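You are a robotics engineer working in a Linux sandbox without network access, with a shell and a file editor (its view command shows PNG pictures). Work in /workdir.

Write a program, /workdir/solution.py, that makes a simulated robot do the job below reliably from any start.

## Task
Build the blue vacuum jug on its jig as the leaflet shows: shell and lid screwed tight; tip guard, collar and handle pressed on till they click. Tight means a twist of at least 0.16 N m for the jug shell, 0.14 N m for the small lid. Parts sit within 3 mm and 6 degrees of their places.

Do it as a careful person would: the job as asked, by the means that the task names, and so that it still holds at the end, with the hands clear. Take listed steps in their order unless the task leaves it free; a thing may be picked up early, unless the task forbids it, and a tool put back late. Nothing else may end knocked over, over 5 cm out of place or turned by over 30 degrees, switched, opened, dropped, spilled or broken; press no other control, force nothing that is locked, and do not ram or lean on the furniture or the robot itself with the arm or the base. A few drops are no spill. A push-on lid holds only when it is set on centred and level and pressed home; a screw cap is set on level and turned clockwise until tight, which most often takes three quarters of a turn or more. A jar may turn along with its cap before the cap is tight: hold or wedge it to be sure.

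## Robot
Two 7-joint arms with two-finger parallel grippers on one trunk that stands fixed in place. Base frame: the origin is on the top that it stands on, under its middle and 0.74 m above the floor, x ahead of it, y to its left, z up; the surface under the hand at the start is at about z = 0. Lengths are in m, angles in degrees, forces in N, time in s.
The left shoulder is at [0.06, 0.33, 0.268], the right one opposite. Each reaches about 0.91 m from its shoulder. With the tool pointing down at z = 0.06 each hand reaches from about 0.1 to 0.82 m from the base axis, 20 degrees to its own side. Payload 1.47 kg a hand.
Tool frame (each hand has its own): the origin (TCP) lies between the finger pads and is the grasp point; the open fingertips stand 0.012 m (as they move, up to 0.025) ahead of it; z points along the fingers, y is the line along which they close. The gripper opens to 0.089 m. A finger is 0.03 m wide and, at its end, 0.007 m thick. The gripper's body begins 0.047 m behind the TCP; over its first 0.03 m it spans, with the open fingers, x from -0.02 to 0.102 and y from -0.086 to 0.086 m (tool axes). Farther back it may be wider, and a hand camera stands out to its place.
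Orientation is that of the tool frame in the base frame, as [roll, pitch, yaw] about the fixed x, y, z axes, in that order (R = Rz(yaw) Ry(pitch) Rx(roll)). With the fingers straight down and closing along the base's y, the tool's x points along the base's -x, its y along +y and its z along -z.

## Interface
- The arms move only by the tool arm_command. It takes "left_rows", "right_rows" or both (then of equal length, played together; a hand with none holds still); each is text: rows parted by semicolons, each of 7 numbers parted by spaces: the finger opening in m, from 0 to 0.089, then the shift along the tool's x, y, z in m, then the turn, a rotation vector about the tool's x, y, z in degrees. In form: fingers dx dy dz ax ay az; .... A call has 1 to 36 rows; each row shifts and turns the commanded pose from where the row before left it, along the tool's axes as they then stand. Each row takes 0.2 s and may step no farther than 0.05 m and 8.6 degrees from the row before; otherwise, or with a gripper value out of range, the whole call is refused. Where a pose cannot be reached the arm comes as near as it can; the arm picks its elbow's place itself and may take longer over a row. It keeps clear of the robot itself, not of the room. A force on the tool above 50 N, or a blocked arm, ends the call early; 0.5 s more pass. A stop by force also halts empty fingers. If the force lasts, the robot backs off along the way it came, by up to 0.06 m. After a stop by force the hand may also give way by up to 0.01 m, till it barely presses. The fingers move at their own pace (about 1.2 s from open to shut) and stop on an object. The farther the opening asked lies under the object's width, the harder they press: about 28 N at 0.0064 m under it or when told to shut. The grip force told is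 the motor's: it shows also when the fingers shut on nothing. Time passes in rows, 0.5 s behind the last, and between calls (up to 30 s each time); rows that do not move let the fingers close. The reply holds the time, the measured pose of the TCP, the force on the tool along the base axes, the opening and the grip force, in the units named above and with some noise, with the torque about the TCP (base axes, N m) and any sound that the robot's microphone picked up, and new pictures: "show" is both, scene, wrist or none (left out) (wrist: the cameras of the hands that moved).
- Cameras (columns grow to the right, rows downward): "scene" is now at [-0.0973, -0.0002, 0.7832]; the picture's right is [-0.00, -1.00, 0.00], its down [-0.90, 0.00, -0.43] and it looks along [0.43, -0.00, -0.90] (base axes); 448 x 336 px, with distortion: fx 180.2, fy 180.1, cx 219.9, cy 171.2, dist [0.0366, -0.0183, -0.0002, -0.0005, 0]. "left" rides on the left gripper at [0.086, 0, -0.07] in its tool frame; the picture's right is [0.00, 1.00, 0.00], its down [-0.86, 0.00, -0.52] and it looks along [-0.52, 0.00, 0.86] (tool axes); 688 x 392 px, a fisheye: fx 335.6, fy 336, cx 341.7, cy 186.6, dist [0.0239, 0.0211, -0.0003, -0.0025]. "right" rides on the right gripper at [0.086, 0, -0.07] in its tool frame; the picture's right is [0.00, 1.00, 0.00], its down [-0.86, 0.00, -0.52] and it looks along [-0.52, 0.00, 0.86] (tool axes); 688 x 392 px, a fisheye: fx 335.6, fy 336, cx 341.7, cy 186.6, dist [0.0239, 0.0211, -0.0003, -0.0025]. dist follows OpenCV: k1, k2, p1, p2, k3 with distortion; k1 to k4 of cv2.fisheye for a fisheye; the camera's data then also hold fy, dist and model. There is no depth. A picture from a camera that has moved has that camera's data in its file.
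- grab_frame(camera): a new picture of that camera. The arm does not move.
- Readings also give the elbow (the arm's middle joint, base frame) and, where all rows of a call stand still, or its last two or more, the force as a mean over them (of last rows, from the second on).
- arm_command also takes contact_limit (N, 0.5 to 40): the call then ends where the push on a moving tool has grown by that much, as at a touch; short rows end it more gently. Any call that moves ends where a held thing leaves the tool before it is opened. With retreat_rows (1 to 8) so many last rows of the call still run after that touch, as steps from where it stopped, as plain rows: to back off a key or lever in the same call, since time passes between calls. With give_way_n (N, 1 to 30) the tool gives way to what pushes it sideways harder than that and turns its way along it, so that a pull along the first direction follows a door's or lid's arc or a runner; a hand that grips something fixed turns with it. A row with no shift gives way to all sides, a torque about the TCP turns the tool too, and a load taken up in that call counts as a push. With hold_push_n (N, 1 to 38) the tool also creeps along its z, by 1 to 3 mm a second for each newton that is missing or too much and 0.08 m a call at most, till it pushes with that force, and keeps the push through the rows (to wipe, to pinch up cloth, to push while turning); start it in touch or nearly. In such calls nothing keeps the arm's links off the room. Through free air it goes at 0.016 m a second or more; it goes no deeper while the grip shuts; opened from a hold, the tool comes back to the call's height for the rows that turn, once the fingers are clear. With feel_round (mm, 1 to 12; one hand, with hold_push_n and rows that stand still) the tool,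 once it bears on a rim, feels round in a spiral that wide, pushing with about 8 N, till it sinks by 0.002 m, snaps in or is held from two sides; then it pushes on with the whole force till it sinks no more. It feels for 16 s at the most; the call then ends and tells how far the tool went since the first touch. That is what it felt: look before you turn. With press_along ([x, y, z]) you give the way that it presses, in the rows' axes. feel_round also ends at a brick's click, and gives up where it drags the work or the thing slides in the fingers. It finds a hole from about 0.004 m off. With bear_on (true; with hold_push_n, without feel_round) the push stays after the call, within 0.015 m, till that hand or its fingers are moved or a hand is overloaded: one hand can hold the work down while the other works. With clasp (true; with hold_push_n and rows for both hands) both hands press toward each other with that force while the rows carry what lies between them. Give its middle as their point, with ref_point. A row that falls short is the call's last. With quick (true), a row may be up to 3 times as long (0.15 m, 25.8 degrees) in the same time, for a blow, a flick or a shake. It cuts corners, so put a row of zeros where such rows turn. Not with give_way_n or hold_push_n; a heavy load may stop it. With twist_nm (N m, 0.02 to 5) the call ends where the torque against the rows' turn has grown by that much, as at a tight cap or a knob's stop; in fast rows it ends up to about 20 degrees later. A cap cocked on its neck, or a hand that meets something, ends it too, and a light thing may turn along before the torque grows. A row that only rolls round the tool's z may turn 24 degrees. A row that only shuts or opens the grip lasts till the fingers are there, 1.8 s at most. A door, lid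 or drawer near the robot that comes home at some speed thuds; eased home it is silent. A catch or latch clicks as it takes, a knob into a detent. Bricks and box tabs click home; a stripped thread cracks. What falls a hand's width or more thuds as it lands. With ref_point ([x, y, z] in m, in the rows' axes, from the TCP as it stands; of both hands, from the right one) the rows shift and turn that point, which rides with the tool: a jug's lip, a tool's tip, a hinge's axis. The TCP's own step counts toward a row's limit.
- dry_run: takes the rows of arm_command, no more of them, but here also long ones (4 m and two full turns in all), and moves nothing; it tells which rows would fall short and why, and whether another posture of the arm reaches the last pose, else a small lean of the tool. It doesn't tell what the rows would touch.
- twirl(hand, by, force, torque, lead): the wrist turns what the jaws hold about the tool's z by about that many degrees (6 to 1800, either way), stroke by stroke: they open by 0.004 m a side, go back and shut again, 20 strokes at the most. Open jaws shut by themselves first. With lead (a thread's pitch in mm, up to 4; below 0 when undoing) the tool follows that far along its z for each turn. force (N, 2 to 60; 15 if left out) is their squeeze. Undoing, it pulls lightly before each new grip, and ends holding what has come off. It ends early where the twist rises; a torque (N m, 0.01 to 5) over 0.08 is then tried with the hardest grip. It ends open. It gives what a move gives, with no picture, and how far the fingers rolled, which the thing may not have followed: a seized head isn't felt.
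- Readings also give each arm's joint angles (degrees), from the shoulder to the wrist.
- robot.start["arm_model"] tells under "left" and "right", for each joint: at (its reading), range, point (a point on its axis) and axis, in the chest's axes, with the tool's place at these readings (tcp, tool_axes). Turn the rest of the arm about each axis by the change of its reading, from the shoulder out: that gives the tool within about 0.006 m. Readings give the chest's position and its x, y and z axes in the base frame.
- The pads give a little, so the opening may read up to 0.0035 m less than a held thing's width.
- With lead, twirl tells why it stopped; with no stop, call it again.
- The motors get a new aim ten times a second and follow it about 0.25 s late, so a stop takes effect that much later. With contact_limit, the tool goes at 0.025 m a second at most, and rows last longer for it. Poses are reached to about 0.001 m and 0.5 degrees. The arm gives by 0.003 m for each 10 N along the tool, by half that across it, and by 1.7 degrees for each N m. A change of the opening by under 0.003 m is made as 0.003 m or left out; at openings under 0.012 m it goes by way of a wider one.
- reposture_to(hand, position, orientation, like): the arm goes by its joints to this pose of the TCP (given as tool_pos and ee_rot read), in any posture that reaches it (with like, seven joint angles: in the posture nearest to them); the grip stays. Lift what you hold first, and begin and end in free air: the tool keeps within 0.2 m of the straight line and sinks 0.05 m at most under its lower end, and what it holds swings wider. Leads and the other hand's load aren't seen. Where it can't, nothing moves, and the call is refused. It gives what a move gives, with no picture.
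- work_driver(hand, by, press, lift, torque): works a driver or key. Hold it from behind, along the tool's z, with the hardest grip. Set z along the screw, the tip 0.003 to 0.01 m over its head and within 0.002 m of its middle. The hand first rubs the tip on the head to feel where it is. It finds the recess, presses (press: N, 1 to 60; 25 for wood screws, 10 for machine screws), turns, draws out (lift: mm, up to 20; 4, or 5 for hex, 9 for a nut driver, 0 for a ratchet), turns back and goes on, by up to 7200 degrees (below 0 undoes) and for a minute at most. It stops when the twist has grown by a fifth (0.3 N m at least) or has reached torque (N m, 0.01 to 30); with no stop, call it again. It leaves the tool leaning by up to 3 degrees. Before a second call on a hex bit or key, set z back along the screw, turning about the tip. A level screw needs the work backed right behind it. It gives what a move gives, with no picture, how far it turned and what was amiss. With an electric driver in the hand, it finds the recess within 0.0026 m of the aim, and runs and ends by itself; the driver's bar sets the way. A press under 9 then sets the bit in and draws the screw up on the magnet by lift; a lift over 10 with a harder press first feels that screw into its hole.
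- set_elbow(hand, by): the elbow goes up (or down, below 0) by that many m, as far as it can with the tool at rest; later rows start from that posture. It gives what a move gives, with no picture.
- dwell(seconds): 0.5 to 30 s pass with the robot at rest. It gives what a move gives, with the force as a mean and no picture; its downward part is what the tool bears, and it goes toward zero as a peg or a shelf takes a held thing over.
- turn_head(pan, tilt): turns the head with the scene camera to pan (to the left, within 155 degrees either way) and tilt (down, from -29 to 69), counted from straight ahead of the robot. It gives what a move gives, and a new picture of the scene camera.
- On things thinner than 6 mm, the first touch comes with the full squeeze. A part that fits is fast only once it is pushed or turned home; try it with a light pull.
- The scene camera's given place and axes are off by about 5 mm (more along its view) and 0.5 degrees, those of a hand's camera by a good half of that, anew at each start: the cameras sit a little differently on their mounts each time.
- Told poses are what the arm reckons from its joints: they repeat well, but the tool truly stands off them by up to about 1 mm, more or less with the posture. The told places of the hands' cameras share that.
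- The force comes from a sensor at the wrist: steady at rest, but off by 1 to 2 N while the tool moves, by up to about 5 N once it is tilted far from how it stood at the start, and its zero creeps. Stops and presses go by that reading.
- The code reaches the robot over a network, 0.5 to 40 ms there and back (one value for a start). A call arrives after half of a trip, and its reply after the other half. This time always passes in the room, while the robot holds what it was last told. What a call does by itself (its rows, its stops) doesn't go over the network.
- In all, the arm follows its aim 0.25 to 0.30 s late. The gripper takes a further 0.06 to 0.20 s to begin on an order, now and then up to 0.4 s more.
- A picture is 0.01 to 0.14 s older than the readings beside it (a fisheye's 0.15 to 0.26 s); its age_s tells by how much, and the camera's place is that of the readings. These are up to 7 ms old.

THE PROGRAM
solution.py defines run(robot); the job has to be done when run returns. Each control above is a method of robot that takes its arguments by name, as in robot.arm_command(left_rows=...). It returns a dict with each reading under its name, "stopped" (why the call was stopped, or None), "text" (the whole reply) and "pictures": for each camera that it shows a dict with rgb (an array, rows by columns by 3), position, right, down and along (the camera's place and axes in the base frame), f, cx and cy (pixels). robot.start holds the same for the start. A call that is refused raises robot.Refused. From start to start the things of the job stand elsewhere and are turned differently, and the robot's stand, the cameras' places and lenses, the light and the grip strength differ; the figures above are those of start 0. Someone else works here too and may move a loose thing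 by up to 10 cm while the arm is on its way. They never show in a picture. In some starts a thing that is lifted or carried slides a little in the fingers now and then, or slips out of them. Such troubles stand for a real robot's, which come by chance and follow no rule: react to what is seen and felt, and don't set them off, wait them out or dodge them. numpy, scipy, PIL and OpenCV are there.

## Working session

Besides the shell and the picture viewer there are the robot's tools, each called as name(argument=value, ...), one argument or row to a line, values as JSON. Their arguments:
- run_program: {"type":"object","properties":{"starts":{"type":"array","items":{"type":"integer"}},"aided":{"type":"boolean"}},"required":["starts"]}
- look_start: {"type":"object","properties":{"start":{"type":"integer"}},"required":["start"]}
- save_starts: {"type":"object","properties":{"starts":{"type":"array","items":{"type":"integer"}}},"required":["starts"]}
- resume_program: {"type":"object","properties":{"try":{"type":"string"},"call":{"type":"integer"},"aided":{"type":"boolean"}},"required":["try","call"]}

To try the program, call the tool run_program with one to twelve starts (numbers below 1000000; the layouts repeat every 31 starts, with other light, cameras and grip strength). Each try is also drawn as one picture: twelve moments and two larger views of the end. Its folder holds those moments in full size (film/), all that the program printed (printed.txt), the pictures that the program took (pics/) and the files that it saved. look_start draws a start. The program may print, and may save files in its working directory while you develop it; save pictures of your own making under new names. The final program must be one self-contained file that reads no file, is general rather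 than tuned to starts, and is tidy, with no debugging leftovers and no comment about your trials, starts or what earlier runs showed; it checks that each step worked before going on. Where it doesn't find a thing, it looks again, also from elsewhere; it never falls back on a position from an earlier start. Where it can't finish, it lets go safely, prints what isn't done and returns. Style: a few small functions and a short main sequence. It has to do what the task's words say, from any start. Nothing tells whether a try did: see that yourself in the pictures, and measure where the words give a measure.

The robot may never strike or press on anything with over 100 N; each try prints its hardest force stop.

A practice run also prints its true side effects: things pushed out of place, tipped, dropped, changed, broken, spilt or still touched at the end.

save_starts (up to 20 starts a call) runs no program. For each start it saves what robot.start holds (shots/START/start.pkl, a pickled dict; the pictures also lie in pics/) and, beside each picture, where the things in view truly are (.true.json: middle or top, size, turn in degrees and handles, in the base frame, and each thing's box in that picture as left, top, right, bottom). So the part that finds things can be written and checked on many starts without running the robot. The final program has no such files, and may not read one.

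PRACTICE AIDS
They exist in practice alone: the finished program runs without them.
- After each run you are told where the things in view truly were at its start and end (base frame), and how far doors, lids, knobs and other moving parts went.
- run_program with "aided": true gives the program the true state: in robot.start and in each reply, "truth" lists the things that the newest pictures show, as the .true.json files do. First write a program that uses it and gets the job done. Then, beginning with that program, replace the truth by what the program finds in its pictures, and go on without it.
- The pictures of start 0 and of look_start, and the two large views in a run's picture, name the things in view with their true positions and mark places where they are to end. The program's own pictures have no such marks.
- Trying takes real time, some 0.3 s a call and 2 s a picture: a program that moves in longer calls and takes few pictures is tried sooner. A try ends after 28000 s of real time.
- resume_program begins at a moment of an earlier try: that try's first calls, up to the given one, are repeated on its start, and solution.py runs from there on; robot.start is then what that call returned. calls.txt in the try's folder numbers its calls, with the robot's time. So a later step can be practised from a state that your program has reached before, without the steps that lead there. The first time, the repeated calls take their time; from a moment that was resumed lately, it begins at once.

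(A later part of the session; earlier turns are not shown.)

```bash
cd /workdir; cat src/2_parts.py; cat dev/x21.py; cat dev/st.py; cat dev/wrapper.py
```

```text
# ---------------------------------------------------------------- the things on the bench

def smooth(*corners):
    """A rounded run of a section through the given (radius, height) corners."""
    radii, heights = np.array(corners, float).T
    steps = np.linspace(heights[0], heights[-1], int((heights[-1] - heights[0]) / 2))
    return list(zip(PchipInterpolator(heights, radii)(steps), steps))


def tube(inner, outer, height):
    section = [(inner, 0), (outer, 0), (outer, height), (inner, height)]
    return Shape(section, rims=section[1:])


def oblong(x0, x1, half, z):
    return [(x1, -half, z), (x0, -half, z), (x0, half, z), (x1, half, z), (x1, -half, z)]


def lying(height, tilt):
    return Pose([0, 0, height * MM], turn("y", tilt))


@dataclass(eq=False)
class Thing:
    """What a thing looks like. A tint is the log colour from above less the bench's, as brightness, blue and green;
    `sheen` widens it. `tumbled` lists other ways to rest than upright, each with its tint. `plain` is the least share
    of its edges that a picture of it shows, and `likely` the likeness that ends a hunt for it."""
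    name: str
    shape: Shape
    tint: tuple
    sheen: float = 1.0
    tumbled: tuple = ()
    headings: range = range(1)
    plain: float = 0.55
    likely: float = 0.34
    reversible: bool = False

    @property
    def span(self):
        """How high it may stand, any way up."""
        return max(self.shape.height, min(2 * self.shape.radius, 0.09))

    def middle(self, pose):
        return pose.apply(self.shape.middle)

    def least(self, pose):
        return self.plain * (0.73 if pose.tilt > 45 else 1)

    def settled(self, pose):
        """The plainest pose that looks like the given one: level and on the bench where it nearly is."""
        middle = self.middle(pose)
        if len(self.headings) == 1:
            axis = pose.R[:, 2] * (-1 if self.reversible and pose.tilt > 90 else 1)
            pose = Pose(R=turn("z", heading(axis)) @ turn("y", math.degrees(math.acos(axis[2]))))
        R = turn("z", pose.yaw) if pose.tilt < 3 else pose.R
        if middle[2] < self.shape.depth(R) + 2.5 * MM:
            middle[2] = self.shape.depth(R)
        return Pose(middle - R @ self.shape.middle, R)

    def solid(self, pose):
        if self is LEAFLET:
            return polyhedron(pose, [(-0.866, 0, 0.5, 0.004), (1, 0, 0, 0.2), (0, 1, 0, 0.217), (0, -1, 0, 0.217),
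                                     (0, 0, 1, 0.27)])
        return self.shape.at(pose)


ANY_WAY, NEARLY = range(0, 360, 5), range(-9, 10, 3)
LEAFLET = Thing("leaflet", Shape(
    lines=[[(153, -210, 265), (0, -210, 0), (0, 210, 0), (153, 210, 265)]]), (0.3, 0.2, 0.03), sheen=2,
    headings=range(-12, 13, 4))
JIG = Thing("jig", Shape(
    blocks=[[(-60, 60), (-60, 60), (0, 12)], [(-12, 12), (-82, 82), (0, 3)]],
    lines=[oblong(-60, 60, 60, 12)] + [[(y, x, z) for x, y, z in oblong(s * 82.3, s * 62, 12, 3)[:4]]
                                       for s in (-1, 1)]),
    (0.62, 0.39, 0.02), headings=range(-40, 41, 5))
CUP = Thing("cup", Shape(
    [(7, 0), (40.7, 0), (40.7, 33), (36.5, 33), (36.5, 12), (7, 12)],
    rims=[(40.7, 0), (40.7, 33), (36.5, 33)]), (-0.57, 0.44, 0), sheen=2, plain=0.5)
STAND = Thing("handle stand", Shape(
    blocks=[[(-37, 37), (-20, 20), (0, 4)], [(9.5, 23.4), (-7.8, 7.8), (0, 103)], [(-34, -18), (-9, 9), (0, 14)]],
    lines=[oblong(-36.8, 36.8, 20, 4)] + [[(x, y, 10), (x, y, 103)] for x in (9.5, 23.4) for y in (-7.8, 7.8)]),
    (-0.38, 0.36, -0.01), sheen=1.5, headings=ANY_WAY)
CAP = Thing("base cap", Shape(
    [(0, 0), (18, 0), (18, 7), (38, 7), (38, 0), (44, 0), (44, 12), (39.5, 12), (39.5, 20), (37.2, 20), (37.2, 10),
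     (0, 10)], rims=[(44, 12), (39.5, 20.1), (37.2, 20.1), (37.2, 10.3), (42, 0), (38, 0), (18, 0), (13, 0)]),
    (0.29, 0.47, -0.05))
GUARD = Thing("tip guard", tube(4.8, 7.45, 11.1), (-0.36, -0.39, -0.28), sheen=3, plain=0.3, reversible=True)
CUSHION = Thing("cushion", tube(7.9, 18.1, 11.7), (-0.49, 0.35, -0.01), reversible=True)
LINER = Thing("liner", Shape(
    [(0, 0), (3.5, 0), (3.5, 8), *smooth((24, 8), (29, 14), (34, 23), (34.8, 30), (34.8, 68), (31.8, 86), (26.2, 100),
                                         (19.2, 111)), (19.2, 135.8), (15.3, 135.8), (15.3, 100), (0, 100)],
    rims=[(19.2, 135.8), (15.3, 135.8)]),
    (-0.45, 0.54, -0.11), sheen=1.5, likely=0.18,
    tumbled=((lying(35.5, 92), (0.12, 0.41, -0.04)), (lying(26.5, 75.2), (0.12, 0.41, -0.04))))
GASKET = Thing("gasket", Shape(
    [(19.2, 0), (22.2, 0), (22.2, 11), (14.6, 11), (14.6, 8.5), (19.2, 8.5)],
    rims=[(19.2, 0), (22.2, 0), (22.2, 11), (14.6, 11)]), (0.07, 0.22, 0))
SHELL = Thing("shell", Shape(
    [(42, 0), *smooth((44, 0), (44.2, 30), (43.4, 60), (41.2, 85), (36.8, 104), (30.3, 120.7)),
     (25.2, 120.7), (25.2, 136.4), (22.5, 136.4), (22.5, 117), (33, 104), (40, 60)],
    rims=[(44, 0), (41.8, 0), (30.3, 120.7), (25.2, 136.4), (22.5, 136.4)]),
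    (-0.31, 0.77, 0.02), sheen=2, likely=0.2, tumbled=((lying(47.7, 93.6), (0.52, 0.69, 0.04)),))
RING = Thing("trim ring", Shape(
    [(26.3, 0), (31, 0), (31, 4.3), (26.3, 4.3)], rims=[(26.3, 4.3), (31, 4.3)]),
    (0.14, 0.07, -0.01), reversible=True)
COLLAR = Thing("collar", Shape(
    [(26, 0), (30.6, 0), (29.7, 8), (29.7, 35), (22.5, 35), (22.5, 14), (15.5, 14), (15.5, 11), (26, 11)],
    rims=[(30.6, 0.2), (29.7, 35), (22.5, 35), (26, 0)],
    blocks=[[(-44, -28), (-7.8, 7.8), (12, 25)], [(20, 38), (-7, 7), (27, 36)]],
    lines=[[(25.4, -15.5, 35), (43.9, 0, 35.6), (25.4, 15.5, 35)], oblong(-44, -30, 7.9, 25.1)[:4],
           oblong(-40.7, -32.5, 4.1, 25.1)]), (-0.14, 0.38, -0.05), headings=ANY_WAY)
HANDLE = Thing("handle", Shape(
    blocks=[[(-10, 27), (-6.5, 6.5), (105.8, 114)], [(-26, -19.5), (-6.5, 6.5), (16, 97)],
            [(-19.5, -10), (-6.5, 6.5), (97, 106.5)], [(17, 24.1), (-3.6, 3.6), (95, 106)]],
    lines=[oblong(-26.3, -19.3, 6.9, 16), [(27.3, y, z) for z, y, _ in oblong(106, 114.1, 6.9, 0)],
           oblong(16.8, 24.3, 3.8, 94.7), *([(x, y, 94.7), (x, y, 105)] for x in (16.8, 24.3) for y in (-3.8, 3.8))],
    spine=[(26.7, 0, 110), *(circle(22, 0, 24)[6:13, [0, 2, 1]] + [-1, 0, 88]), (-23, 0, 16)]),
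    (-0.38, 0.36, -0.01), headings=ANY_WAY, plain=0.7, likely=0.3)
STRAINER = Thing("strainer", Shape(
    [(0, 0), (13, 0), (14, 40), (21.2, 40), (21.2, 42), (12.5, 42), (12, 2), (0, 2)],
    rims=[(13, 0), (21.2, 42), (12.5, 42)]), (-0.3, -0.4, 0.17), sheen=4)
LID = Thing("lid", Shape(
    [(0, 0), (21, 0), (21, 13), (30.1, 13), (30.1, 25), (0, 25)], rims=[(30.1, 14.5), (30.1, 25.1), (20, 0)],
    blocks=[[(-44, 3), (-7, 7), (25, 27)], [(-44, -30), (-7, 7), (27, 31)]],
    lines=[[(-40, -7, 31.3), (3.7, -7, 27), (3.7, 7, 27), (-40, 7, 31.3)], [(-44.3, -3, 31.3), (-44.3, 3, 31.3)]]),
    (0.67, 0.57, 0.02), headings=ANY_WAY)
ON_STAND = Pose([-3.8 * MM, 0, 0])
HOLDERS = {LINER: (CUP, Pose(4.5 * MM * UP)), HANDLE: (STAND, ON_STAND)}
"""drop the handle three times and bring it back onto its stand"""
import sys; sys.path.insert(0,'/workdir/dev')
import inject, harness
from harness import *
import jug
def run(robot):
    inject.setup(robot,[],['travel']); cell=Cell(robot); step=STEP_OF[HANDLE]; drops=0
    try:
        cell.get_ready()
        for attempt in range(16):
            try:
                clear_hands(cell)
                if HANDLE in cell.missing: jug.find_again(cell,step)
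                ch=seat_plans(cell,step)
                if ch:
                    arm=jug.take(cell,ch); log('TAKEN from stand',drops); print('taken',drops)
                    if drops==3: jug.put_down(cell,arm,[standings(cell,step)]); break
                    drops+=1; inject.PLAN[HANDLE]=['travel','lift','travel'][drops-1]
                    if drops==2: inject.drop(arm,1)
                    arm.go(seating(cell,step,arm.load),[JIG]); inject.drop(arm,1)
                elif not (jug.restage(cell,step) or jug.drag(cell,HANDLE)): raise Trouble('no arm can reach it')
            except Trouble as e: log('PRINT',e); print(e)
    except Exception as e: log(traceback.format_exc()); print('EXC',repr(e)[:200])
    log('END')
"""rebuild a Cell from a harness state"""
from lk import *
class FR:
    class Refused(Exception): pass
    def __init__(s,S): s.start={**pickle.load(open('/workdir/shots/0/start.pkl','rb')),'arm_model':S['model'],'chest position':S['chest']}
def setq(a,q,w=None):
    a.cell.readings[a.side+'_joint angles']=list(q); p,R=(x[0] for x in a.chain.forward(np.array([q],float))[:2])
    a.cell.readings[a.side+'_tool_pos']=p; a.cell.readings[a.side+'_ee_rot']=Rotation.from_matrix(R).as_euler('xyz',degrees=True); a.aimed=a.pose
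    if w: a.cell.readings[a.side+'_grip_width']=w
def cellof(run,n):
    S=pickle.load(open(glob.glob(f'/workdir/runs/{run}*')[0]+f'/state_{n}.pkl','rb'))
    c=Cell(FR(S)); c.where={ALL[k]:v for k,v in S['where'].items()}; c.built=[ALL[k] for k in S['built']]; c.missing=set()
    for a,m in zip(c.arms,S['mounts']):
        a.mount=m; setq(a,a.chain.solve([Pose([0.33,0.36*a.outward,0.36],tool_down(0))],POSTURES[:1],50)[0][0])
    return c
def P(p,r): return Pose(p,turn('xyz',r))
import sys; sys.path.insert(0,'/workdir/dev')
import harness
def run(robot): harness.go(robot)
```

```bash
cd /workdir; cat src/3_vision.py
```

```text
# ---------------------------------------------------------------- seeing

TINT_AXES = np.array([[1 / 3, -1, -0.5], [1 / 3, 0, 1], [1 / 3, 1, -0.5]])


def sample(image, pixels):
    if not pixels.size:
        return np.zeros(pixels.shape[:-1] + image.shape[2:])
    grid = pixels.astype(np.float32).reshape(-1, pixels.shape[-2], 2)
    return cv2.remap(image, grid, None, cv2.INTER_LINEAR).reshape(pixels.shape[:-1] + image.shape[2:])


def square(reach, step):
    """Level shifts that fill a square."""
    steps = np.arange(-math.ceil(reach / step), math.ceil(reach / step) + 1) * step
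    return np.array(list(itertools.product(steps, steps, [0])))


def bench_grid(spans, level, cell):
    x, y = (np.arange(low, high, cell) for low, high in spans)
    return np.stack(np.broadcast_arrays(x[:, None], y, level), -1)


def edge_field(tone, floor):
    """Per pixel: the edge's direction as a doubled-angle vector of length 0 to 1, and its contrast."""
    smooth = cv2.GaussianBlur(tone, (0, 0), 0.7)
    gx, gy = cv2.Sobel(smooth, -1, 1, 0) / 8, cv2.Sobel(smooth, -1, 0, 1) / 8
    power = (gx * gx + gy * gy).sum(2)
    scale = power + max(floor ** 2, 6 * np.median(power[power > 0]))
    return np.dstack([(gx * gx - gy * gy).sum(2) / scale, 2 * (gx * gy).sum(2) / scale, np.sqrt(power)])


def adjust(misfit, count):
    """Robust least squares for `count` unknowns, each in units of its expected spread around zero."""
    x = np.zeros(count)
    for scale in (20, 5, 2, 1, 0.5, 0.5, 0.5):
        errors = misfit(x)
        J = np.array([misfit(x + 0.01 * step) - errors for step in np.eye(count)]) / 0.01
        weighted = J / (1 + (errors / scale) ** 2)
        x -= np.linalg.solve(weighted @ J.T + np.eye(count), weighted @ errors + x)
    return x


class View:
    """A hand camera's picture, with the camera's pose and the solids that are in its way."""

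    def __init__(self, picture, mount, blinds):
        axes = np.array([picture[name] for name in ("right", "down", "along")]).T
        self.told = Pose(picture["position"], Rotation.from_matrix(axes).as_matrix())
        self.pose, self.blinds = self.told @ mount, blinds
        self.focal, self.middle = np.array([picture["f"], picture["fy"]]), np.array([picture["cx"], picture["cy"]])
        self.lens = [*picture["dist"][::-1], 1]
        self.tone = np.log(picture["rgb"].astype(np.float32) + 15)
        self.field = edge_field(self.tone, 0.025)
        self.free = np.pad(np.ones(np.array(self.tone.shape[:2]) - 8, np.float32), 4)

    def project(self, points, camera=None):
        local = (points - (camera or self.pose).p) @ (camera or self.pose).R
        off = norm(local[..., :2]) + 1e-9
        angle = np.arctan2(off, local[..., 2])
        bent = angle * np.polyval(self.lens, np.minimum(angle, 1.3) ** 2)
        return local[..., :2] * (bent / off)[..., None] * self.focal + self.middle

    def covers(self, pixels):
        return sample(self.free, pixels) > 0.5

    def claim(self, shape, pose):
        """Leave the pixels of a known thing out of all later searches."""
        for hull in shape.hulls:
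            corners = cv2.convexHull(np.clip(self.project(pose.apply(hull)), -1e4, 1e4).round().astype(np.int32))
            cv2.fillConvexPoly(self.free, corners, 0)
            cv2.polylines(self.free, [corners], True, 0, 2)

    def discount(self, shape, pose):
        """Leave just the edges of a known thing out, for something may lie on it."""
        points, directions, _ = self.outline(shape, pose)
        ends = self.project(points[:, None] + [[-1.7 * MM], [1.7 * MM]] * directions[:, None])
        cv2.polylines(self.free, list(ends.round().astype(np.int32)), False, 0, 4)

    def trace(self, points, directions):
        """The pixels of edge points, and the edges' normals in the picture."""
        pixels = self.project(points)
        along = self.project(points + MM * directions) - pixels
        return pixels, along[..., ::-1] * [1, -1] / norm(along)[..., None]

    def outline(self, shape, pose):
        """Points and directions of the shape's edges that this picture should show, and what share of all they are."""
        points, directions = shape.edges(pose.inverse().apply(self.pose.p))
        points, directions = pose.apply(points), directions @ pose.R.T
        facing = ~hidden(points, self.pose.p, [shape.at(pose)])
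        shown = facing & self.covers(self.project(points)) & ~hidden(points, self.pose.p, self.blinds)
        return points[shown], directions[shown], shown.sum() / max(facing.sum(), 1)

    def evidence(self, pixels, normals):
        """How clearly an edge with the given normal runs through each pixel (-1 to 1), and its contrast."""
        field_here = sample(self.field, pixels)
        nx, ny = normals[..., 0], normals[..., 1]
        return field_here[..., 0] * (nx * nx - ny * ny) + field_here[..., 1] * 2 * nx * ny, field_here[..., 2]

    def match(self, pixels, normals, reach):
        """For each pixel, how far along its normal the nearest edge lies (nan beyond `reach`)."""
        offsets = np.arange(-reach - 0.5, reach + 0.6, 0.5)
        clear, contrast = self.evidence(pixels[:, None] + offsets[:, None] * normals[:, None], normals[:, None])
        before, here, after = contrast[:, :-2], contrast[:, 1:-1], contrast[:, 2:]
        peak = (here > before) & (here >= after) & (clear[:, 1:-1] > 0.3)
        exact = offsets[1:-1] + 0.25 * (before - after) / np.minimum(before - 2 * here + after, -1e-9)
        nearest = np.where(peak, abs(exact), np.inf).argmin(1)
        return np.where(peak.any(1), exact[np.arange(len(pixels)), nearest], np.nan)

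    def misfit(self, shape, pose, reach):
        """A function that tells how far the edges seen lie from the shape's, for another pose of it or the camera."""
        points, directions, _ = self.outline(shape, pose)
        pixels, normals = self.trace(points, directions)
        seen = pixels + self.match(pixels, normals, reach)[:, None] * normals
        points, normals, seen = (a[np.isfinite(seen[:, 0])] for a in (pose.inverse().apply(points), normals, seen))
        return lambda other, camera=None: ((self.project(other.apply(points), camera) - seen) * normals).sum(1)

    def agreement(self, shape, pose, sight=0.25):
        """The share of the shape's edges that the picture shows in place; nan if under `sight` of them are in view."""
        points, directions, shown = self.outline(shape, pose)
        return (abs(self.match(*self.trace(points, directions), 1.5)) < 1).mean() if shown > sight else math.nan

    def support(self, shape, pose, shifts):
        """For each shift of the pose, how clearly the picture has edges where the shape's would be."""
        points, directions, _ = self.outline(shape, pose)
        return self.evidence(*self.trace(points + shifts[:, None], directions))[0].sum(1) / max(len(points), 1)

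    def fit(self, shape, pose, play, frame=None):
        """Fit the pose to the nearest edges; `play` is how far it may shift along and turn about the frame's axes."""
        frame = frame or Pose(pose.p)
        local = frame.inverse() @ pose

        def moved(x):
            return frame @ nudged(Pose([0, 0, 0]), play * x) @ local

        for reach in (3, 2, 1.5):
            misfit = self.misfit(shape, pose, reach)
            pose = moved(adjust(lambda x: misfit(moved(x)), 6))
        return pose

    @cached_property
    def gaps(self):
        """For each of twelve directions, how far each pixel is from an edge that runs that way; nan if not free."""
        plain = [np.uint8(self.field[..., :2] @ way[:2] * self.free < 0.6) for way in circle(1, 0, 12)]
        return np.where(self.free, [cv2.distanceTransform(mask, cv2.DIST_L2, 3) for mask in plain], np.nan)

    def likeness(self, shape, middles, turns, slack):
        """For many poses at once, how much of the shape's edges lies within about `slack` of the picture's."""
        picks, counts = shape.aspects
        eyes = np.einsum("nij,ni->nj", turns, self.pose.p - middles)
        sides = (eyes @ shape.SIDES.T).argmax(1)
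        points, directions = (picks[sides] @ turns.transpose(0, 2, 1)[:, None]).transpose(1, 0, 2, 3)
        pixels, normals = self.trace(points + middles[:, None], directions)
        ways = np.round(np.arctan2(normals[..., 1], normals[..., 0]) * 12 / math.pi).astype(int) % 12
        x, y = np.clip(pixels + 0.5, 0, np.array(self.free.shape[::-1]) - 1).astype(int).transpose(2, 0, 1)
        far = self.gaps[ways, y, x] * (norm(eyes) / self.focal[0] / slack)[:, None]
        return np.nan_to_num(1 / (1 + far * far) - 0.3).mean(1) * np.sqrt(counts[sides] / counts.max())

    def locate(self, thing, pose, reach, spins=None):
        """The pose of a thing at rest within `reach` of the given one and turned from it by about one of the spins."""
        level = pose.tilt < 8 or (pose.tilt > 172 and len(thing.headings) == 1)
        spins = spins or (thing.headings if level else NEARLY)
        pixel = norm(thing.middle(pose) - self.pose.p) / self.focal[0]
        pose = slide(thing.shape, [pose], square(reach, pixel), [self])
        pose = slide(thing.shape, [pose.spun(s, thing.middle(pose)) for s in spins], square(5 * pixel, pixel), [self])
        return self.fit(thing.shape, pose, np.array([3 * MM, 3 * MM, 0.3 * MM, 0, 0, 3 * (len(spins) > 1)]))

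    def plan(self, level, cell):
        """The picture laid onto the level plane at that height: cell centres, log colours and what is in sight."""
        coarse = bench_grid(BENCH, level, 0.012)
        shown = self.covers(self.project(coarse))
        shown[shown] = ~hidden(coarse[shown], self.pose.p, self.blinds)
        covered = np.vstack([coarse[shown], self.pose.p])[:, :2]
        places = bench_grid(np.array([covered.min(0) - 0.012, covered.max(0) + 0.012]).T, level, cell)
        pixels = self.project(places)
        clear = self.covers(pixels) & (sample(np.float32(shown), (places[..., 1::-1] - BENCH[::-1, 0]) / 0.012) > 0)
        blur = 0.4 * cell * self.focal[0] / (self.pose.p[2] - level)
        return places, sample(cv2.GaussianBlur(self.tone, (0, 0), blur), pixels), clear

    @cached_property
    def bench_tone(self):
        _, tones, clear = self.plan(0, 0.01)
        return np.median(tones[clear], 0)

    def guesses(self, thing, rest, tint):
        """(score, pose) for the places where the thing, resting that way, matches the picture in outline and tint."""
        eye = rest.inverse().apply(3 * UP)
        points, directions = thing.shape.edges(eye)
        shown = ~hidden(points, eye, [thing.shape.distance]) & (abs(directions @ rest.R[2]) < 0.7)
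        points, directions = rest.apply(points[shown]), directions[shown] @ rest.R.T
        level = np.percentile(points[:, 2], 70 - rest.tilt / 3)
        near = abs(points[:, 2] - level) < 0.012 + rest.tilt / 5000
        middle = (points[near].min(0) + points[near].max(0)) / 2 * [1, 1, 0] * (rest.tilt > 0)
        points, directions = points[near] - middle, directions[near]
        size = np.median(norm(points[:, :2]))
        headings = ANY_WAY[::2] if rest.tilt else [0] if len(thing.shape.section) else thing.headings
        cell = max(0.0015, size / (12 if len(headings) > 1 else 20))
        places, tones, clear = self.plan(level, cell)
        edges = cv2.split(edge_field(tones, 0.04) * clear[..., None])
        half = int(norm(points[:, :2]).max() / cell) + 2
        spins, maps = [turn("z", degrees) for degrees in headings], []
        for spin in spins:
            dx, dy = spin[:2] @ directions.T
            kernels = np.zeros((2 * half + 1, 2 * half + 1, 2), np.float32)
            np.add.at(kernels, tuple(np.round(spin[:2] @ points.T / cell).astype(int) + half),
                      np.column_stack([dx * dx - dy * dy, -2 * dx * dy]) / len(points))
            maps.append(sum(cv2.filter2D(edges[k], -1, kernels[..., k]) for k in (0, 1)))
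        tints = (cv2.GaussianBlur(tones, (0, 0), 0.5 * size / cell) - self.bench_tone) @ TINT_AXES
        unlike = np.maximum(0, abs(tints - tint) - np.array([0.3, 0.06, 0.03]) * thing.sheen) @ [0.5, 2, 4]
        scores, found = np.max(maps, 0) - unlike, []
        for _ in range(3):
            best = np.unravel_index(scores.argmax(), scores.shape)
            spin = spins[np.argmax([m[best] for m in maps])]
            found.append((scores[best], Pose(places[best] * [1, 1, 0] - spin @ middle, spin) @ rest))
            scores[norm(places - places[best]) < 0.025] = -1
        return found


class Sighting:
    """Stands in for a shape, with just the edges that one picture showed of it, and just where it showed them.
    Long edges are thinned out, so that no direction outweighs the others."""

    def __init__(self, view, shape, pose):
        points, directions, _ = view.outline(shape, pose)
        pixels, normals = view.trace(points, directions)
        across = np.cross(points - view.pose.p, directions) / 100
        share = view.match(pixels, normals, 3) / ((view.project(points + across) - pixels) * normals).sum(1)
        points = pose.inverse().apply(points + share[:, None] * across)
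        ways = np.round(np.arctan2(*normals.T) * 4 / math.pi) % 4
        groups = [np.flatnonzero(np.isfinite(share) & (ways == way)) for way in range(4)]
        most = max(16, np.sort([len(group) for group in groups])[2])
        picks = np.concatenate([group[::math.ceil(len(group) / most) or 1] for group in groups])
        self.seen = np.array([points, directions @ pose.R])[:, picks]

    def edges(self, eye):
        return self.seen

    def at(self, pose):
        return lambda points: np.ones(len(points))

    def turned(self, view, pose):
        """The pose, turned about its own axis if the edges that do not run round that axis clearly call for it."""
        outward = abs(self.seen.prod(0)[:, :2].sum(1)) > 0.3 * norm(self.seen[0, :, :2])
        points, directions = self.seen[:, outward]
        poses = [pose @ Pose(R=turn("z", angle / 2)) for angle in range(-24, 25)]
        scores = [view.evidence(*view.trace(each.apply(points), directions @ each.R.T))[0].sum() for each in poses]
        return poses[np.argmax(scores)] if max(scores) - scores[24] > 0.15 * max(len(points), 10) else pose


def slide(shape, poses, shifts, views):
    """The one of the poses, moved by the one of the shifts, that lays the shape's edges best on the pictures'."""
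    scores = np.array([sum(view.support(shape, pose, shifts) for view in views) for pose in poses])
    index, shift = np.unravel_index(scores.argmax(), scores.shape)
    return poses[index].shifted(shifts[shift]) if scores.max() > 0 else poses[0]


def confirm(thing, pose, views):
    """How well the views, two at least, agree on a thing near that pose, and its pose in the best of them."""
    poses = [view.locate(thing, pose, 0.010) for view in views]
    shares = np.array([view.agreement(thing.shape, seen) for view, seen in zip(views, poses)])
    weights = np.isfinite(shares) / norm([view.pose.p - pose.p for view in views]) ** 3
    if np.count_nonzero(weights) < 2:
        return 0, pose
    return np.nansum(shares * weights) / weights.sum(), poses[np.nanargmax(shares * weights)]


def find(thing, views, hints=()):
    """The pose of a thing on the bench if the views agree on it, else None. `hints` are poses worth a try."""
    guesses = [(score, pose, view) for view in views for rest, tint in ((Pose([0, 0, 0]), thing.tint), *thing.tumbled)
               for score, pose in view.guesses(thing, rest, tint) if score > 0.35]
    guesses = sorted(guesses, key=lambda guess: -guess[0])[:8] + [(0.6, h, view) for h in hints for view in views]
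    best, found = 0, None
    for score, pose, view in guesses:
        if score / 2 + 1 < best or (found and norm(pose.p - found.p) < 0.008):
            continue
        pose = view.locate(thing, pose, 0.004 + thing.shape.radius / 6)
        if view.agreement(thing.shape, pose) > 0.8 * thing.least(pose):
            share, pose = confirm(thing, pose, views)
            if share > thing.least(pose) and score / 2 + share > best:
                best, found = score / 2 + share, pose
    return found


def scatter(thing, low, high, count, rng):
    """Middles and orientations for a thing whose lowest point is somewhere in a box, most of them much like a rest."""
    def shaken(turns):
        return Rotation.from_rotvec(rng.normal(0, 0.2, (len(turns), 3))).as_matrix() @ turns

    pool = Rotation.random(1200, rng).as_matrix()
    for start in range(0, 1200, 100):
        other = shaken(pool[start:])
        lower = thing.shape.depth(other) < thing.shape.depth(pool[start:])
        pool[start:][lower] = other[lower]
    pool[::8] = np.eye(3)
    picks, places = rng.integers(1200, size=count), rng.uniform(low, high, (count, 3))
    places[::2, 2] = low[2]
    spins = Rotation.from_rotvec(np.outer(rng.uniform(0, 2 * math.pi, count), UP)).as_matrix()
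    return places + np.outer(thing.shape.depth(pool)[picks], UP), spins @ pool[picks]


def hunt(thing, views, low, high):
    """The likeliest poses of a thing that may lie any way up in a box: random ones, bettered in ever smaller steps."""
    def score(middles, turns, slack):
        return sum(view.likeness(shape, middles, turns, max(slack * size, 0.6 * MM)) for view in views)

    shape, rng = thing.shape, np.random.default_rng(0)
    size = np.median(norm(np.vstack(shape.hulls) - shape.middle))
    batches = [scatter(thing, low, high, 5000, rng) for _ in range(4 + int(np.prod((high - low)[:2]) / size ** 2 / 40))]
    scores = np.concatenate([score(*batch, 0.2) for batch in batches])
    middles, turns = (np.concatenate(part) for part in zip(*batches))
    for count, spread in zip(np.geomspace(400, 6, 24).astype(int), np.geomspace(0.2, 0.03, 24)):
        order = np.argsort(-scores)[:5000]
        kinds = np.round(np.hstack([middles / size, turns[:, :, 2]])[order] * 2)
        best = order[np.sort(np.unique(kinds, axis=0, return_index=True)[1])[:count]]
        steps = rng.normal(0, spread, (len(best), 2000 // count, 6)) * (np.arange(2000 // count) > 0)[:, None]
        middles = (middles[best, None] + 0.7 * size * steps[..., :3]).reshape(-1, 3)
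        turns = Rotation.from_rotvec(steps[..., 3:].reshape(-1, 3)).as_matrix() @ turns[best].repeat(2000 // count, 0)
        middles[:, 2] = np.maximum(middles[:, 2], shape.depth(turns))
        scores = score(middles, turns, spread)
        keep = scores.reshape(len(best), -1).argmax(1) + np.arange(len(best)) * (2000 // count)
        middles, turns, scores = middles[keep], turns[keep], scores[keep]
    return [Pose(middle - R @ shape.middle, R) for middle, R in zip(middles, turns)]


def fit_all(shape, pose, views):
    """Fit all six freedoms of the pose to the nearest edges in all views."""
    def moved(x):
        return nudged(pose @ Pose(shape.middle), x * [2 * MM, 2 * MM, 2 * MM, 3, 3, 3]) @ Pose(-shape.middle)

    for reach in (3, 2, 1.5):
        misfits = [view.misfit(shape, pose, reach) for view in views]
        pose = moved(adjust(lambda x: np.concatenate([misfit(moved(x)) for misfit in misfits]), 6))
    return pose


def agreed(thing, pose, views):
    """How far the views, on the whole, show the thing's edges in place."""
    shares = np.array([view.agreement(thing.shape, pose, 0.15) for view in views])
    return shares[np.isfinite(shares)].mean() if np.isfinite(shares).any() else 0


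def rating(thing, pose, views, solids):
    """The likeness of the thing at that pose; nothing if it would stand in a solid or its edges are not there."""
    points = pose.apply(np.vstack(thing.shape.hulls))
    if np.percentile(np.min([solid(points) for solid in solids], 0), 5) < -2.5 * MM:
        return 0
    likeness = np.mean([view.likeness(thing.shape, thing.middle(pose)[None], pose.R[None], 0.8 * MM) for view in views])
    return likeness * (agreed(thing, pose, views) > 0.4)


def calibrate(views, jig):
    """The camera's offset on its mount and the jig's pose, from one hand's views of the jig."""
    def state(x):
        return (nudged(Pose([0, 0, 0]), x[:6] * [3 * MM, 3 * MM, 5 * MM, 0.3, 0.3, 0.3]),
                nudged(jig, x[6:] * [5 * MM, 5 * MM, 0.5 * MM, 0.1, 0.1, 1]))

    def errors(x):
        mount, pose = state(x)
        return np.concatenate([misfit(pose, view.told @ mount) for misfit, view in zip(misfits, views)])

    loose = np.array([3 * MM, 3 * MM, 6 * MM, 0.5, 0.5, 1])
    poses = [view.fit(JIG.shape, view.locate(JIG, jig, 0.014, range(-3, 4)), loose) for view in views]
    misfits = [view.misfit(JIG.shape, pose, 1.5) for view, pose in zip(views, poses)]
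    for reach in (3, 2, 1.5):
        mount, pose = state(adjust(errors, 12))
        for view in views:
            view.pose = view.told @ mount
        misfits = [view.misfit(JIG.shape, pose, reach) for view in views]
    if not np.nanmedian([view.agreement(JIG.shape, pose) for view in views]) > 0.4:
        raise Trouble("the pictures of the jig do not agree with each other")
    return mount, Pose(pose.p * [1, 1, 0], turn("z", pose.yaw))
```

```bash
cd /workdir; cat dev/harness.py; cat dev/lk.py; cat dev/rescan.py; cat dev/inject.py; cat dev/sub.py; ls runs | tail -20
```

```text
"""dev wrapper: logs calls, keeps pictures and states"""
import sys,os,pickle,time,traceback,functools
sys.path.insert(0,'/workdir/dev')
import jug
from jug import *
np.set_printoptions(precision=4,suppress=True,linewidth=200)
HAND=['left']; T0=time.time(); N=[0]; PICS=[]; TRUTH={}
NM={CAP:'small base cap',GUARD:'tip guard',CUSHION:'rubber cushion',LINER:'glass liner',GASKET:'neck gasket',SHELL:'jug shell',RING:'trim ring',COLLAR:'spout collar',STRAINER:'short strainer',LID:'small lid',HANDLE:'jug handle'}
ALL={t.name:t for t in [*SEARCH_ORDER,HANDLE]}
def log(*a): print(f'{N[0]:3d} {time.time()-T0:4.0f}s',*a,file=open('log.txt','a'))
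TROUBLES=[]; LIMIT=[8]
def _print(*a):
    log('PRINT',*a); print(*a)
    if 'moving' not in a[0] and 'giving' not in a[0] and ':' in a[0]: TROUBLES.append(a[0])
    if 'not found' in a[0] or TROUBLES.count(a[0])>=3 or len(TROUBLES)>LIMIT[0]: raise SystemError('dev abort')
jug.print=_print
def fmt(p): return 'None' if p is None else f'{(p.p*1000).round(1)} t{p.tilt:.1f} y{p.yaw:.1f}'
def vs(th,p):
    t=TRUTH.get(NM.get(th))
    if t is None or p is None: return ''
    c=np.array(t['centre']); m=th.middle(p)
    if th is HANDLE: m=p.apply([0,0,0.0645])
    return f"| err {((m-c)*1000).round(1)} truth t{t['tilt']} y{t['yaw']}"
_call=Cell.call
def call(s,name,**kw):
    try: r=_call(s,name,**kw)
    except s.robot.Refused as e: log('   REFUSED',name,kw.get('position'),np.round(kw.get('like',0)),e); raise
    N[0]+=1
    h=HAND[0]=kw.get('hand') or ('left' if 'left_rows' in kw else 'right' if 'right_rows' in kw else HAND[0])
    extra=[l for l in r['text'].split('\n') if not l.startswith(('t:','left','right','chest','head','stops so'))]
    rows=kw.get(h+'_rows','')
    log('   .',name[:3],h[0],rows.count(';')+1,{k:v for k,v in kw.items() if not k.endswith('rows') and k not in('like','position','orientation','hand')} or '',r.get('t'),r.get(h+'_tool_pos'),r.get(h+'_ee_rot'),'q7',r[h+'_joint angles'][6],'F',r.get(h+'_force'),'M',r.get(h+'_moment'),'w',r.get(h+'_grip_width'),r.get(h+'_gripper_force'),extra or '')
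    if r.get('pictures'):
        TRUTH.clear(); TRUTH.update({t['name']:t for t in r.get('truth') or []})
        p=dict(r['pictures'][h]); p['rgb']=cv2.imencode('.png',p['rgb'])[1]; a=s.arms[h=='right']
        os.makedirs('looks',exist_ok=True)
        pickle.dump(dict(pic=p,truth=dict(TRUTH),side=h,width=a.width,tool=a.pose,mount=a.mount,where={k.name:v for k,v in s.where.items()},load=a.load and (a.load.part.name,a.load.pose,a.load.sighting),built=[t.name for t in s.built],by=next(f.name for f in traceback.extract_stack()[::-1] if f.name not in('call','follow','wait','look'))),open(f'looks/{N[0]:04d}.pkl','wb'))
    return r
Cell.call=call
SHARES=[]
_ag=View.agreement
def ag(s,*a,**k):
    r=_ag(s,*a,**k); SHARES.append(round(float(r),2)); return r
View.agreement=ag
def wrap_(owner,name,after):
    f=getattr(owner,name)
    @functools.wraps(f)
    def g(*a,**k):
        SHARES.clear(); t=time.time()
        try: r=f(*a,**k)
        except Trouble as e: log(name,'TROUBLE',e,SHARES[-4:]); raise
        log(name,after(r,*a,**k)); return r
    setattr(owner,name,g)
wrap_(jug,'find',lambda r,th,v,h=():f'{th.name} n={len(v)} {fmt(r)} {[(round(float(d[0]),2),round(float(d[1]),2)) for d in jug.DEBUG]}' if hasattr(jug,'DEBUG') else f'{th.name} n={len(v)} {fmt(r)}')
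wrap_(jug,'calibrate',lambda r,v,j:f'n={len(v)} {fmt(r[0])} jig {fmt(r[1])} {SHARES[-4:]}')
wrap_(jug,'close_look',lambda r,c,a,p,*x:f'{p.name} {SHARES} {fmt(c.where.get(p))} {vs(p,c.where.get(p))}')
_rl=jug.refit_load
def rl(arm,view):
    b=arm.load.pose; SHARES.clear()
    try: return _rl(arm,view)
    finally:
        pt=arm.load.part; log('refit',pt.name,SHARES,'moved',((pt.middle(arm.load.pose)-pt.middle(b))*1000).round(1),Rotation.from_matrix(arm.load.pose.R@b.R.T).as_rotvec(degrees=True).round(1),vs(pt,arm.load_pose))
jug.refit_load=rl
wrap_(jug,'line_up',lambda r,c,a,s,seat:f'{SHARES[-1:]} {fmt(r)} shift {((r.p-seat.p)*1000).round(1)}')
wrap_(jug,'watch_handle',lambda r,c,a:f'{SHARES} {fmt(a.load_pose)} {vs(HANDLE,a.load_pose)}')
wrap_(jug,'lower',lambda r,a,*x,**k:f'{r*1000:.1f}')
_fit=jug.fit_all; LAST=[None]
def fit(*a,**k): LAST[0]=_fit(*a,**k); return LAST[0]
jug.fit_all=fit
RATED=[]
_rt=jug.rating
def rt(*a): r=_rt(*a); RATED.append(round(float(r),2)); return r
jug.rating=rt
def scanned(r,c,th,m,h,hints):
    x=sorted(RATED)[::-1][:4]; RATED.clear(); return f'{th.name} at {m.round(2)} h{h[0]} {x} {fmt(r[1])} {vs(th,r[1])}'
wrap_(Cell,'scan',scanned)
wrap_(Cell,'recover',lambda r,c,th,*a:f'{th.name} {fmt(c.where[th])}')
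wrap_(jug,'inspect',lambda r,c,a,s,seat:f'{s.part.name} {r} {SHARES} {fmt(seat.inverse()@LAST[0])} {vs(s.part,LAST[0])}')
wrap_(jug,'restage',lambda r,c,s:f'{s.part.name} {r} {fmt(c.where.get(s.part))}')
_take=jug.take
def take(c,ch):
    a,l,q=ch[0]; log('take',l.part.name,a.side,'lean',round(180-l.pose.tilt),'rest',round(l.rest.tilt),round(l.rest.p[2]*1000),'cost',round(l.cost,1),q.round()); return _take(c,ch)
jug.take=take
def state(c): return dict(where={k.name:v for k,v in c.where.items()},built=[t.name for t in c.built],mounts=[a.mount for a in c.arms],n=N[0],model=c.robot.start['arm_model'],chest=c.robot.start['chest position'])
_install=jug.install
def install(c,step):
    log('=== STEP',step.part.name); pickle.dump(state(c),open(f'state_{N[0]}.pkl','wb'))
    return _install(c,step)
jug.install=install
class RB:
    def __init__(s,robot,S): s._r=robot; s.start={**robot.start,'arm_model':S['model'],'chest position':S['chest']}
    def __getattr__(s,n): return getattr(s._r,n)
def resume(robot,path,lost={}):
    S=pickle.load(open(path,'rb')); N[0]=S['n']
    def ready(c):
        c.where={ALL[k]:v for k,v in S['where'].items()}; c.built=[ALL[k] for k in S['built']]; c.missing=set()
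        for a,m in zip(c.arms,S['mounts']): a.mount=m; a.opening=a.width
        for k,p in lost.items(): c.where[ALL[k]]=Pose(p); c.lose(ALL[k])
    Cell.get_ready=ready; inst=jug.install
    jug.install=lambda c,s: None if s.part in c.built else inst(c,s)
    go(RB(robot,S))
def go(robot):
    try: jug.run(robot)
    except Exception as e: log(traceback.format_exc()); print('EXC',repr(e)[:200])
    log('END')
"""view the looks saved by the harness"""
import sys,pickle,glob,os
sys.path.insert(0,'/workdir/dev')
import jug
from jug import *
import base
np.set_printoptions(precision=4,suppress=True,linewidth=170)
ALL={t.name:t for t in [*SEARCH_ORDER,HANDLE]}
def load(run,n):
    d=glob.glob(f'/workdir/runs/{run}*')[0]
    L=pickle.load(open(f'{d}/looks/{n:04d}.pkl','rb')); p=dict(L['pic']); p['rgb']=cv2.imdecode(p['rgb'],1)
    V=View(p,L['mount'],[hand_shape(L['width']).at(L['tool'])]); V.rgb=p['rgb']; V.L=L; V.tool=L['tool']; return V
def overlay(V,shape,pose,n=450,pad=1.15,gain=1.3,dots=True):
    pts,nr=V.trace(*V.outline(shape,pose)[:2]); allp=V.project(pose.apply(shape.edges(pose.inverse().apply(V.pose.p))[0]))
    lo,hi=allp.min(0),allp.max(0); m=(lo+hi)/2; s=n/((hi-lo).max()*pad+6)
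    im=cv2.warpAffine(V.rgb,np.array([[s,0,n/2-s*m[0]],[0,s,n/2-s*m[1]]]),(n,n),flags=cv2.INTER_CUBIC); im=(255*(im/255.)**(1/gain)).astype(np.uint8)
    if len(pts) and dots:
        o=V.match(pts,nr,1.5)
        for p,k in zip((pts-m)*s+n/2,o): cv2.circle(im,(int(round(p[0])),int(round(p[1]))),1,(0,255,0) if abs(k)<1 else (255,0,255),-1)
    return im
def show(ims,n=3,f='m1'): base.save(f'/workdir/{f}.png',base.grid(ims,n))
def tpose(V,name,th):
    t=V.L['truth'][name]; return Pose(np.array(t['centre'])-th.shape.height/2*UP)
def masked(run,n):
    V=load(run,n); W={ALL[k]:v for k,v in V.L['where'].items()}; built=[ALL[k] for k in V.L.get('built',[])]
    c=Cell.__new__(Cell); c.where=W; c.built=built
    c.arms=[type('X',(),dict(shoulder=np.array([0.06,s,0.268]))) for s in (.33,-.33)]
    V.blinds+=c.blinds(None); V.claim(hand_shape(V.L['width']),V.tool)
    return c.mask(V),c
def looks(run,a,b): return [n for n in sorted(int(f[:4]) for f in os.listdir(glob.glob(f'/workdir/runs/{run}*')[0]+'/looks')) if a<n<=b]
def full(V,shape=None,pose=None,s=0.6):
    im=(V.rgb*(0.45+0.55*V.free[...,None])).astype(np.uint8).copy()
    if shape is not None:
        pts,nr=V.trace(*V.outline(shape,pose)[:2])
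        if len(pts):
            for p,k in zip(pts,V.match(pts,nr,1.5)): cv2.circle(im,(int(round(p[0])),int(round(p[1]))),0,(0,255,0) if abs(k)<1 else (255,0,255),-1)
    return cv2.resize(im,None,fx=s,fy=s,interpolation=cv2.INTER_AREA)
"""replay the scans of runs: rescan.py part run..."""
from lk import *
import re
NM={'base cap':'small base cap','tip guard':'tip guard','cushion':'rubber cushion','liner':'glass liner','gasket':'neck gasket','shell':'jug shell','trim ring':'trim ring','collar':'spout collar','strainer':'short strainer','lid':'small lid','handle':'jug handle'}
def rescan(run,a,b,th,middle,half):
    VC=[masked(run,k) for k in looks(run,a,b)]; Vs=[v for v,_ in VC]
    if len(Vs)<2: return None
    poses=[fit_all(th.shape,p,Vs) for p in hunt(th,Vs,np.maximum(middle-half,[-1,-1,0]),middle+half)]
    solids=[*VC[0][1].blinds(None),lambda p:p[...,2]]
    s,p=max(((rating(th,p,Vs,solids),p) for p in poses),key=lambda r:r[0])
    T=next((V.L['truth'][NM[th.name]] for V in Vs if NM[th.name] in V.L['truth']),None)
    return s,p,T,Vs
if __name__=='__main__':
    th=ALL[sys.argv[1]]
    for run in sys.argv[2:]:
        prev=0; k=0
        for l in open(glob.glob(f'/workdir/runs/{run}*')[0]+'/log.txt'):
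            if re.match(r' *\d+ +\d+s +\. ',l): continue
            n=int(l.split()[0]) if l.split() and l.split()[0].isdigit() else prev
            m=re.search(rf'scan {th.name} at \[(.*?)\] h0.16 \[(.*?)\]',l)
            if m and k<int(os.environ.get('K',9)):
                k+=1; mid=np.array(m.group(1).split(),float); mid[2]=0.015
                r=rescan(run,prev,n,th,mid,TILE)
                if r:
                    s,p,T,_=r; c=p.apply([0,0,.0645]) if th is HANDLE else th.middle(p)
                    print(run,n,'was',m.group(2).split(',')[0],'now',round(s,2),f't{p.tilt:.0f}',T and (((c-T['centre'])*1000).round(),T['tilt']),flush=True)
            prev=n
"""full build in which parts are let go on purpose, to try the recovery"""
import sys; sys.path.insert(0,'/workdir/dev')
import harness
from harness import *
import jug
PLAN={}; RNG=[None]; LIMIT[0]=40
def drop(arm,moving):
    c=arm.cell; rng=RNG[0]; part=arm.load.part; ph=PLAN.pop(part)
    room=arm.room(arm.joints[None],c.solids())[0]; k=moving*float(room>0.035)
    v=k*turn('z',rng.uniform(0,360))@[rng.uniform(.003,.009),0,0.004]; w=k*rng.uniform(-4.5,4.5,3)
    poses=[nudged(arm.aimed,np.append(v*i,w*i)) for i in range(1,5)]
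    steps=[a.inverse()@b for a,b in zip([arm.aimed,*poses],poses)]; op=min(OPEN,arm.load.hold.width+0.016)
    rows=[(arm.opening if i<1 else op,*s.p,*Rotation.from_matrix(s.R).as_rotvec(degrees=True)) for i,s in enumerate(steps)]
    harness.call(c,'arm_command',**{arm.side+'_rows':'; '.join(' '.join(f'{x:.6f}' for x in r) for r in rows)})
    harness.call(c,'dwell',seconds=2); arm.aimed=arm.pose; arm.opening=op
    log('DROP',part.name,ph,arm.load_pose.p.round(3),round(room,3))
    raise Trouble(f'injected {ph}')
_lift=jug.lift
def lift(c,arm):
    _lift(c,arm)
    if PLAN.get(arm.load.part)=='lift': drop(arm,1)
jug.lift=lift
_bo=jug.bring_over
def bo(c,arm,step):
    r=_bo(c,arm,step)
    if PLAN.get(step.part) in('hover','travel'): drop(arm,0)
    return r
jug.bring_over=bo
def call(c,name,**kw):
    r=harness.call(c,name,**kw)
    if name=='reposture_to':
        arm=c.arms[kw['hand']=='right']
        if arm.load and PLAN.get(arm.load.part)=='travel' and not r['stopped'] and (arm.load_pose.p[2]>0.1 or RNG[0].random()<.4): arm.aimed=arm.pose; drop(arm,1)
    return r
Cell.call=call
_inst=jug.install; BENCH_MODE=[False]
def install(c,step):
    if not BENCH_MODE[0]:
        try: TROUBLES.clear(); return _inst(c,step)
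        except (Trouble,SystemError) as e: log('FAILED',step.part.name,e); print('FAILED',step.part.name); raise Trouble('dev')
jug.install=install
def setup(robot,parts,phases):
    rng=RNG[0]=np.random.default_rng(int(robot.start['pictures']['scene']['rgb'].astype(int).sum()))
    for p in parts: PLAN[ALL[p]]=phases[rng.integers(len(phases))]
def go(robot,parts,phases,state=None):
    setup(robot,parts,phases); log('PLAN',{k.name:v for k,v in PLAN.items()})
    harness.resume(robot,state) if state else harness.go(robot)
def sub(f,a,b):
    f=f if '/' in f else [p for p in __import__('glob').glob('/workdir/src/'+f+'*')][0]
    s=open(f).read(); assert s.count(a)==1,(f,a,s.count(a)); open(f,'w').write(s.replace(a,b))
077_start322
077_start323
077_start324
077_start325
077_start326
077_start327
077_start328
077_start329
077_start330
077_start331
078_start320
078_start321
078_start322
078_start323
079_start320
079_start321
079_start322
079_start323
079_start324
079_start325
```

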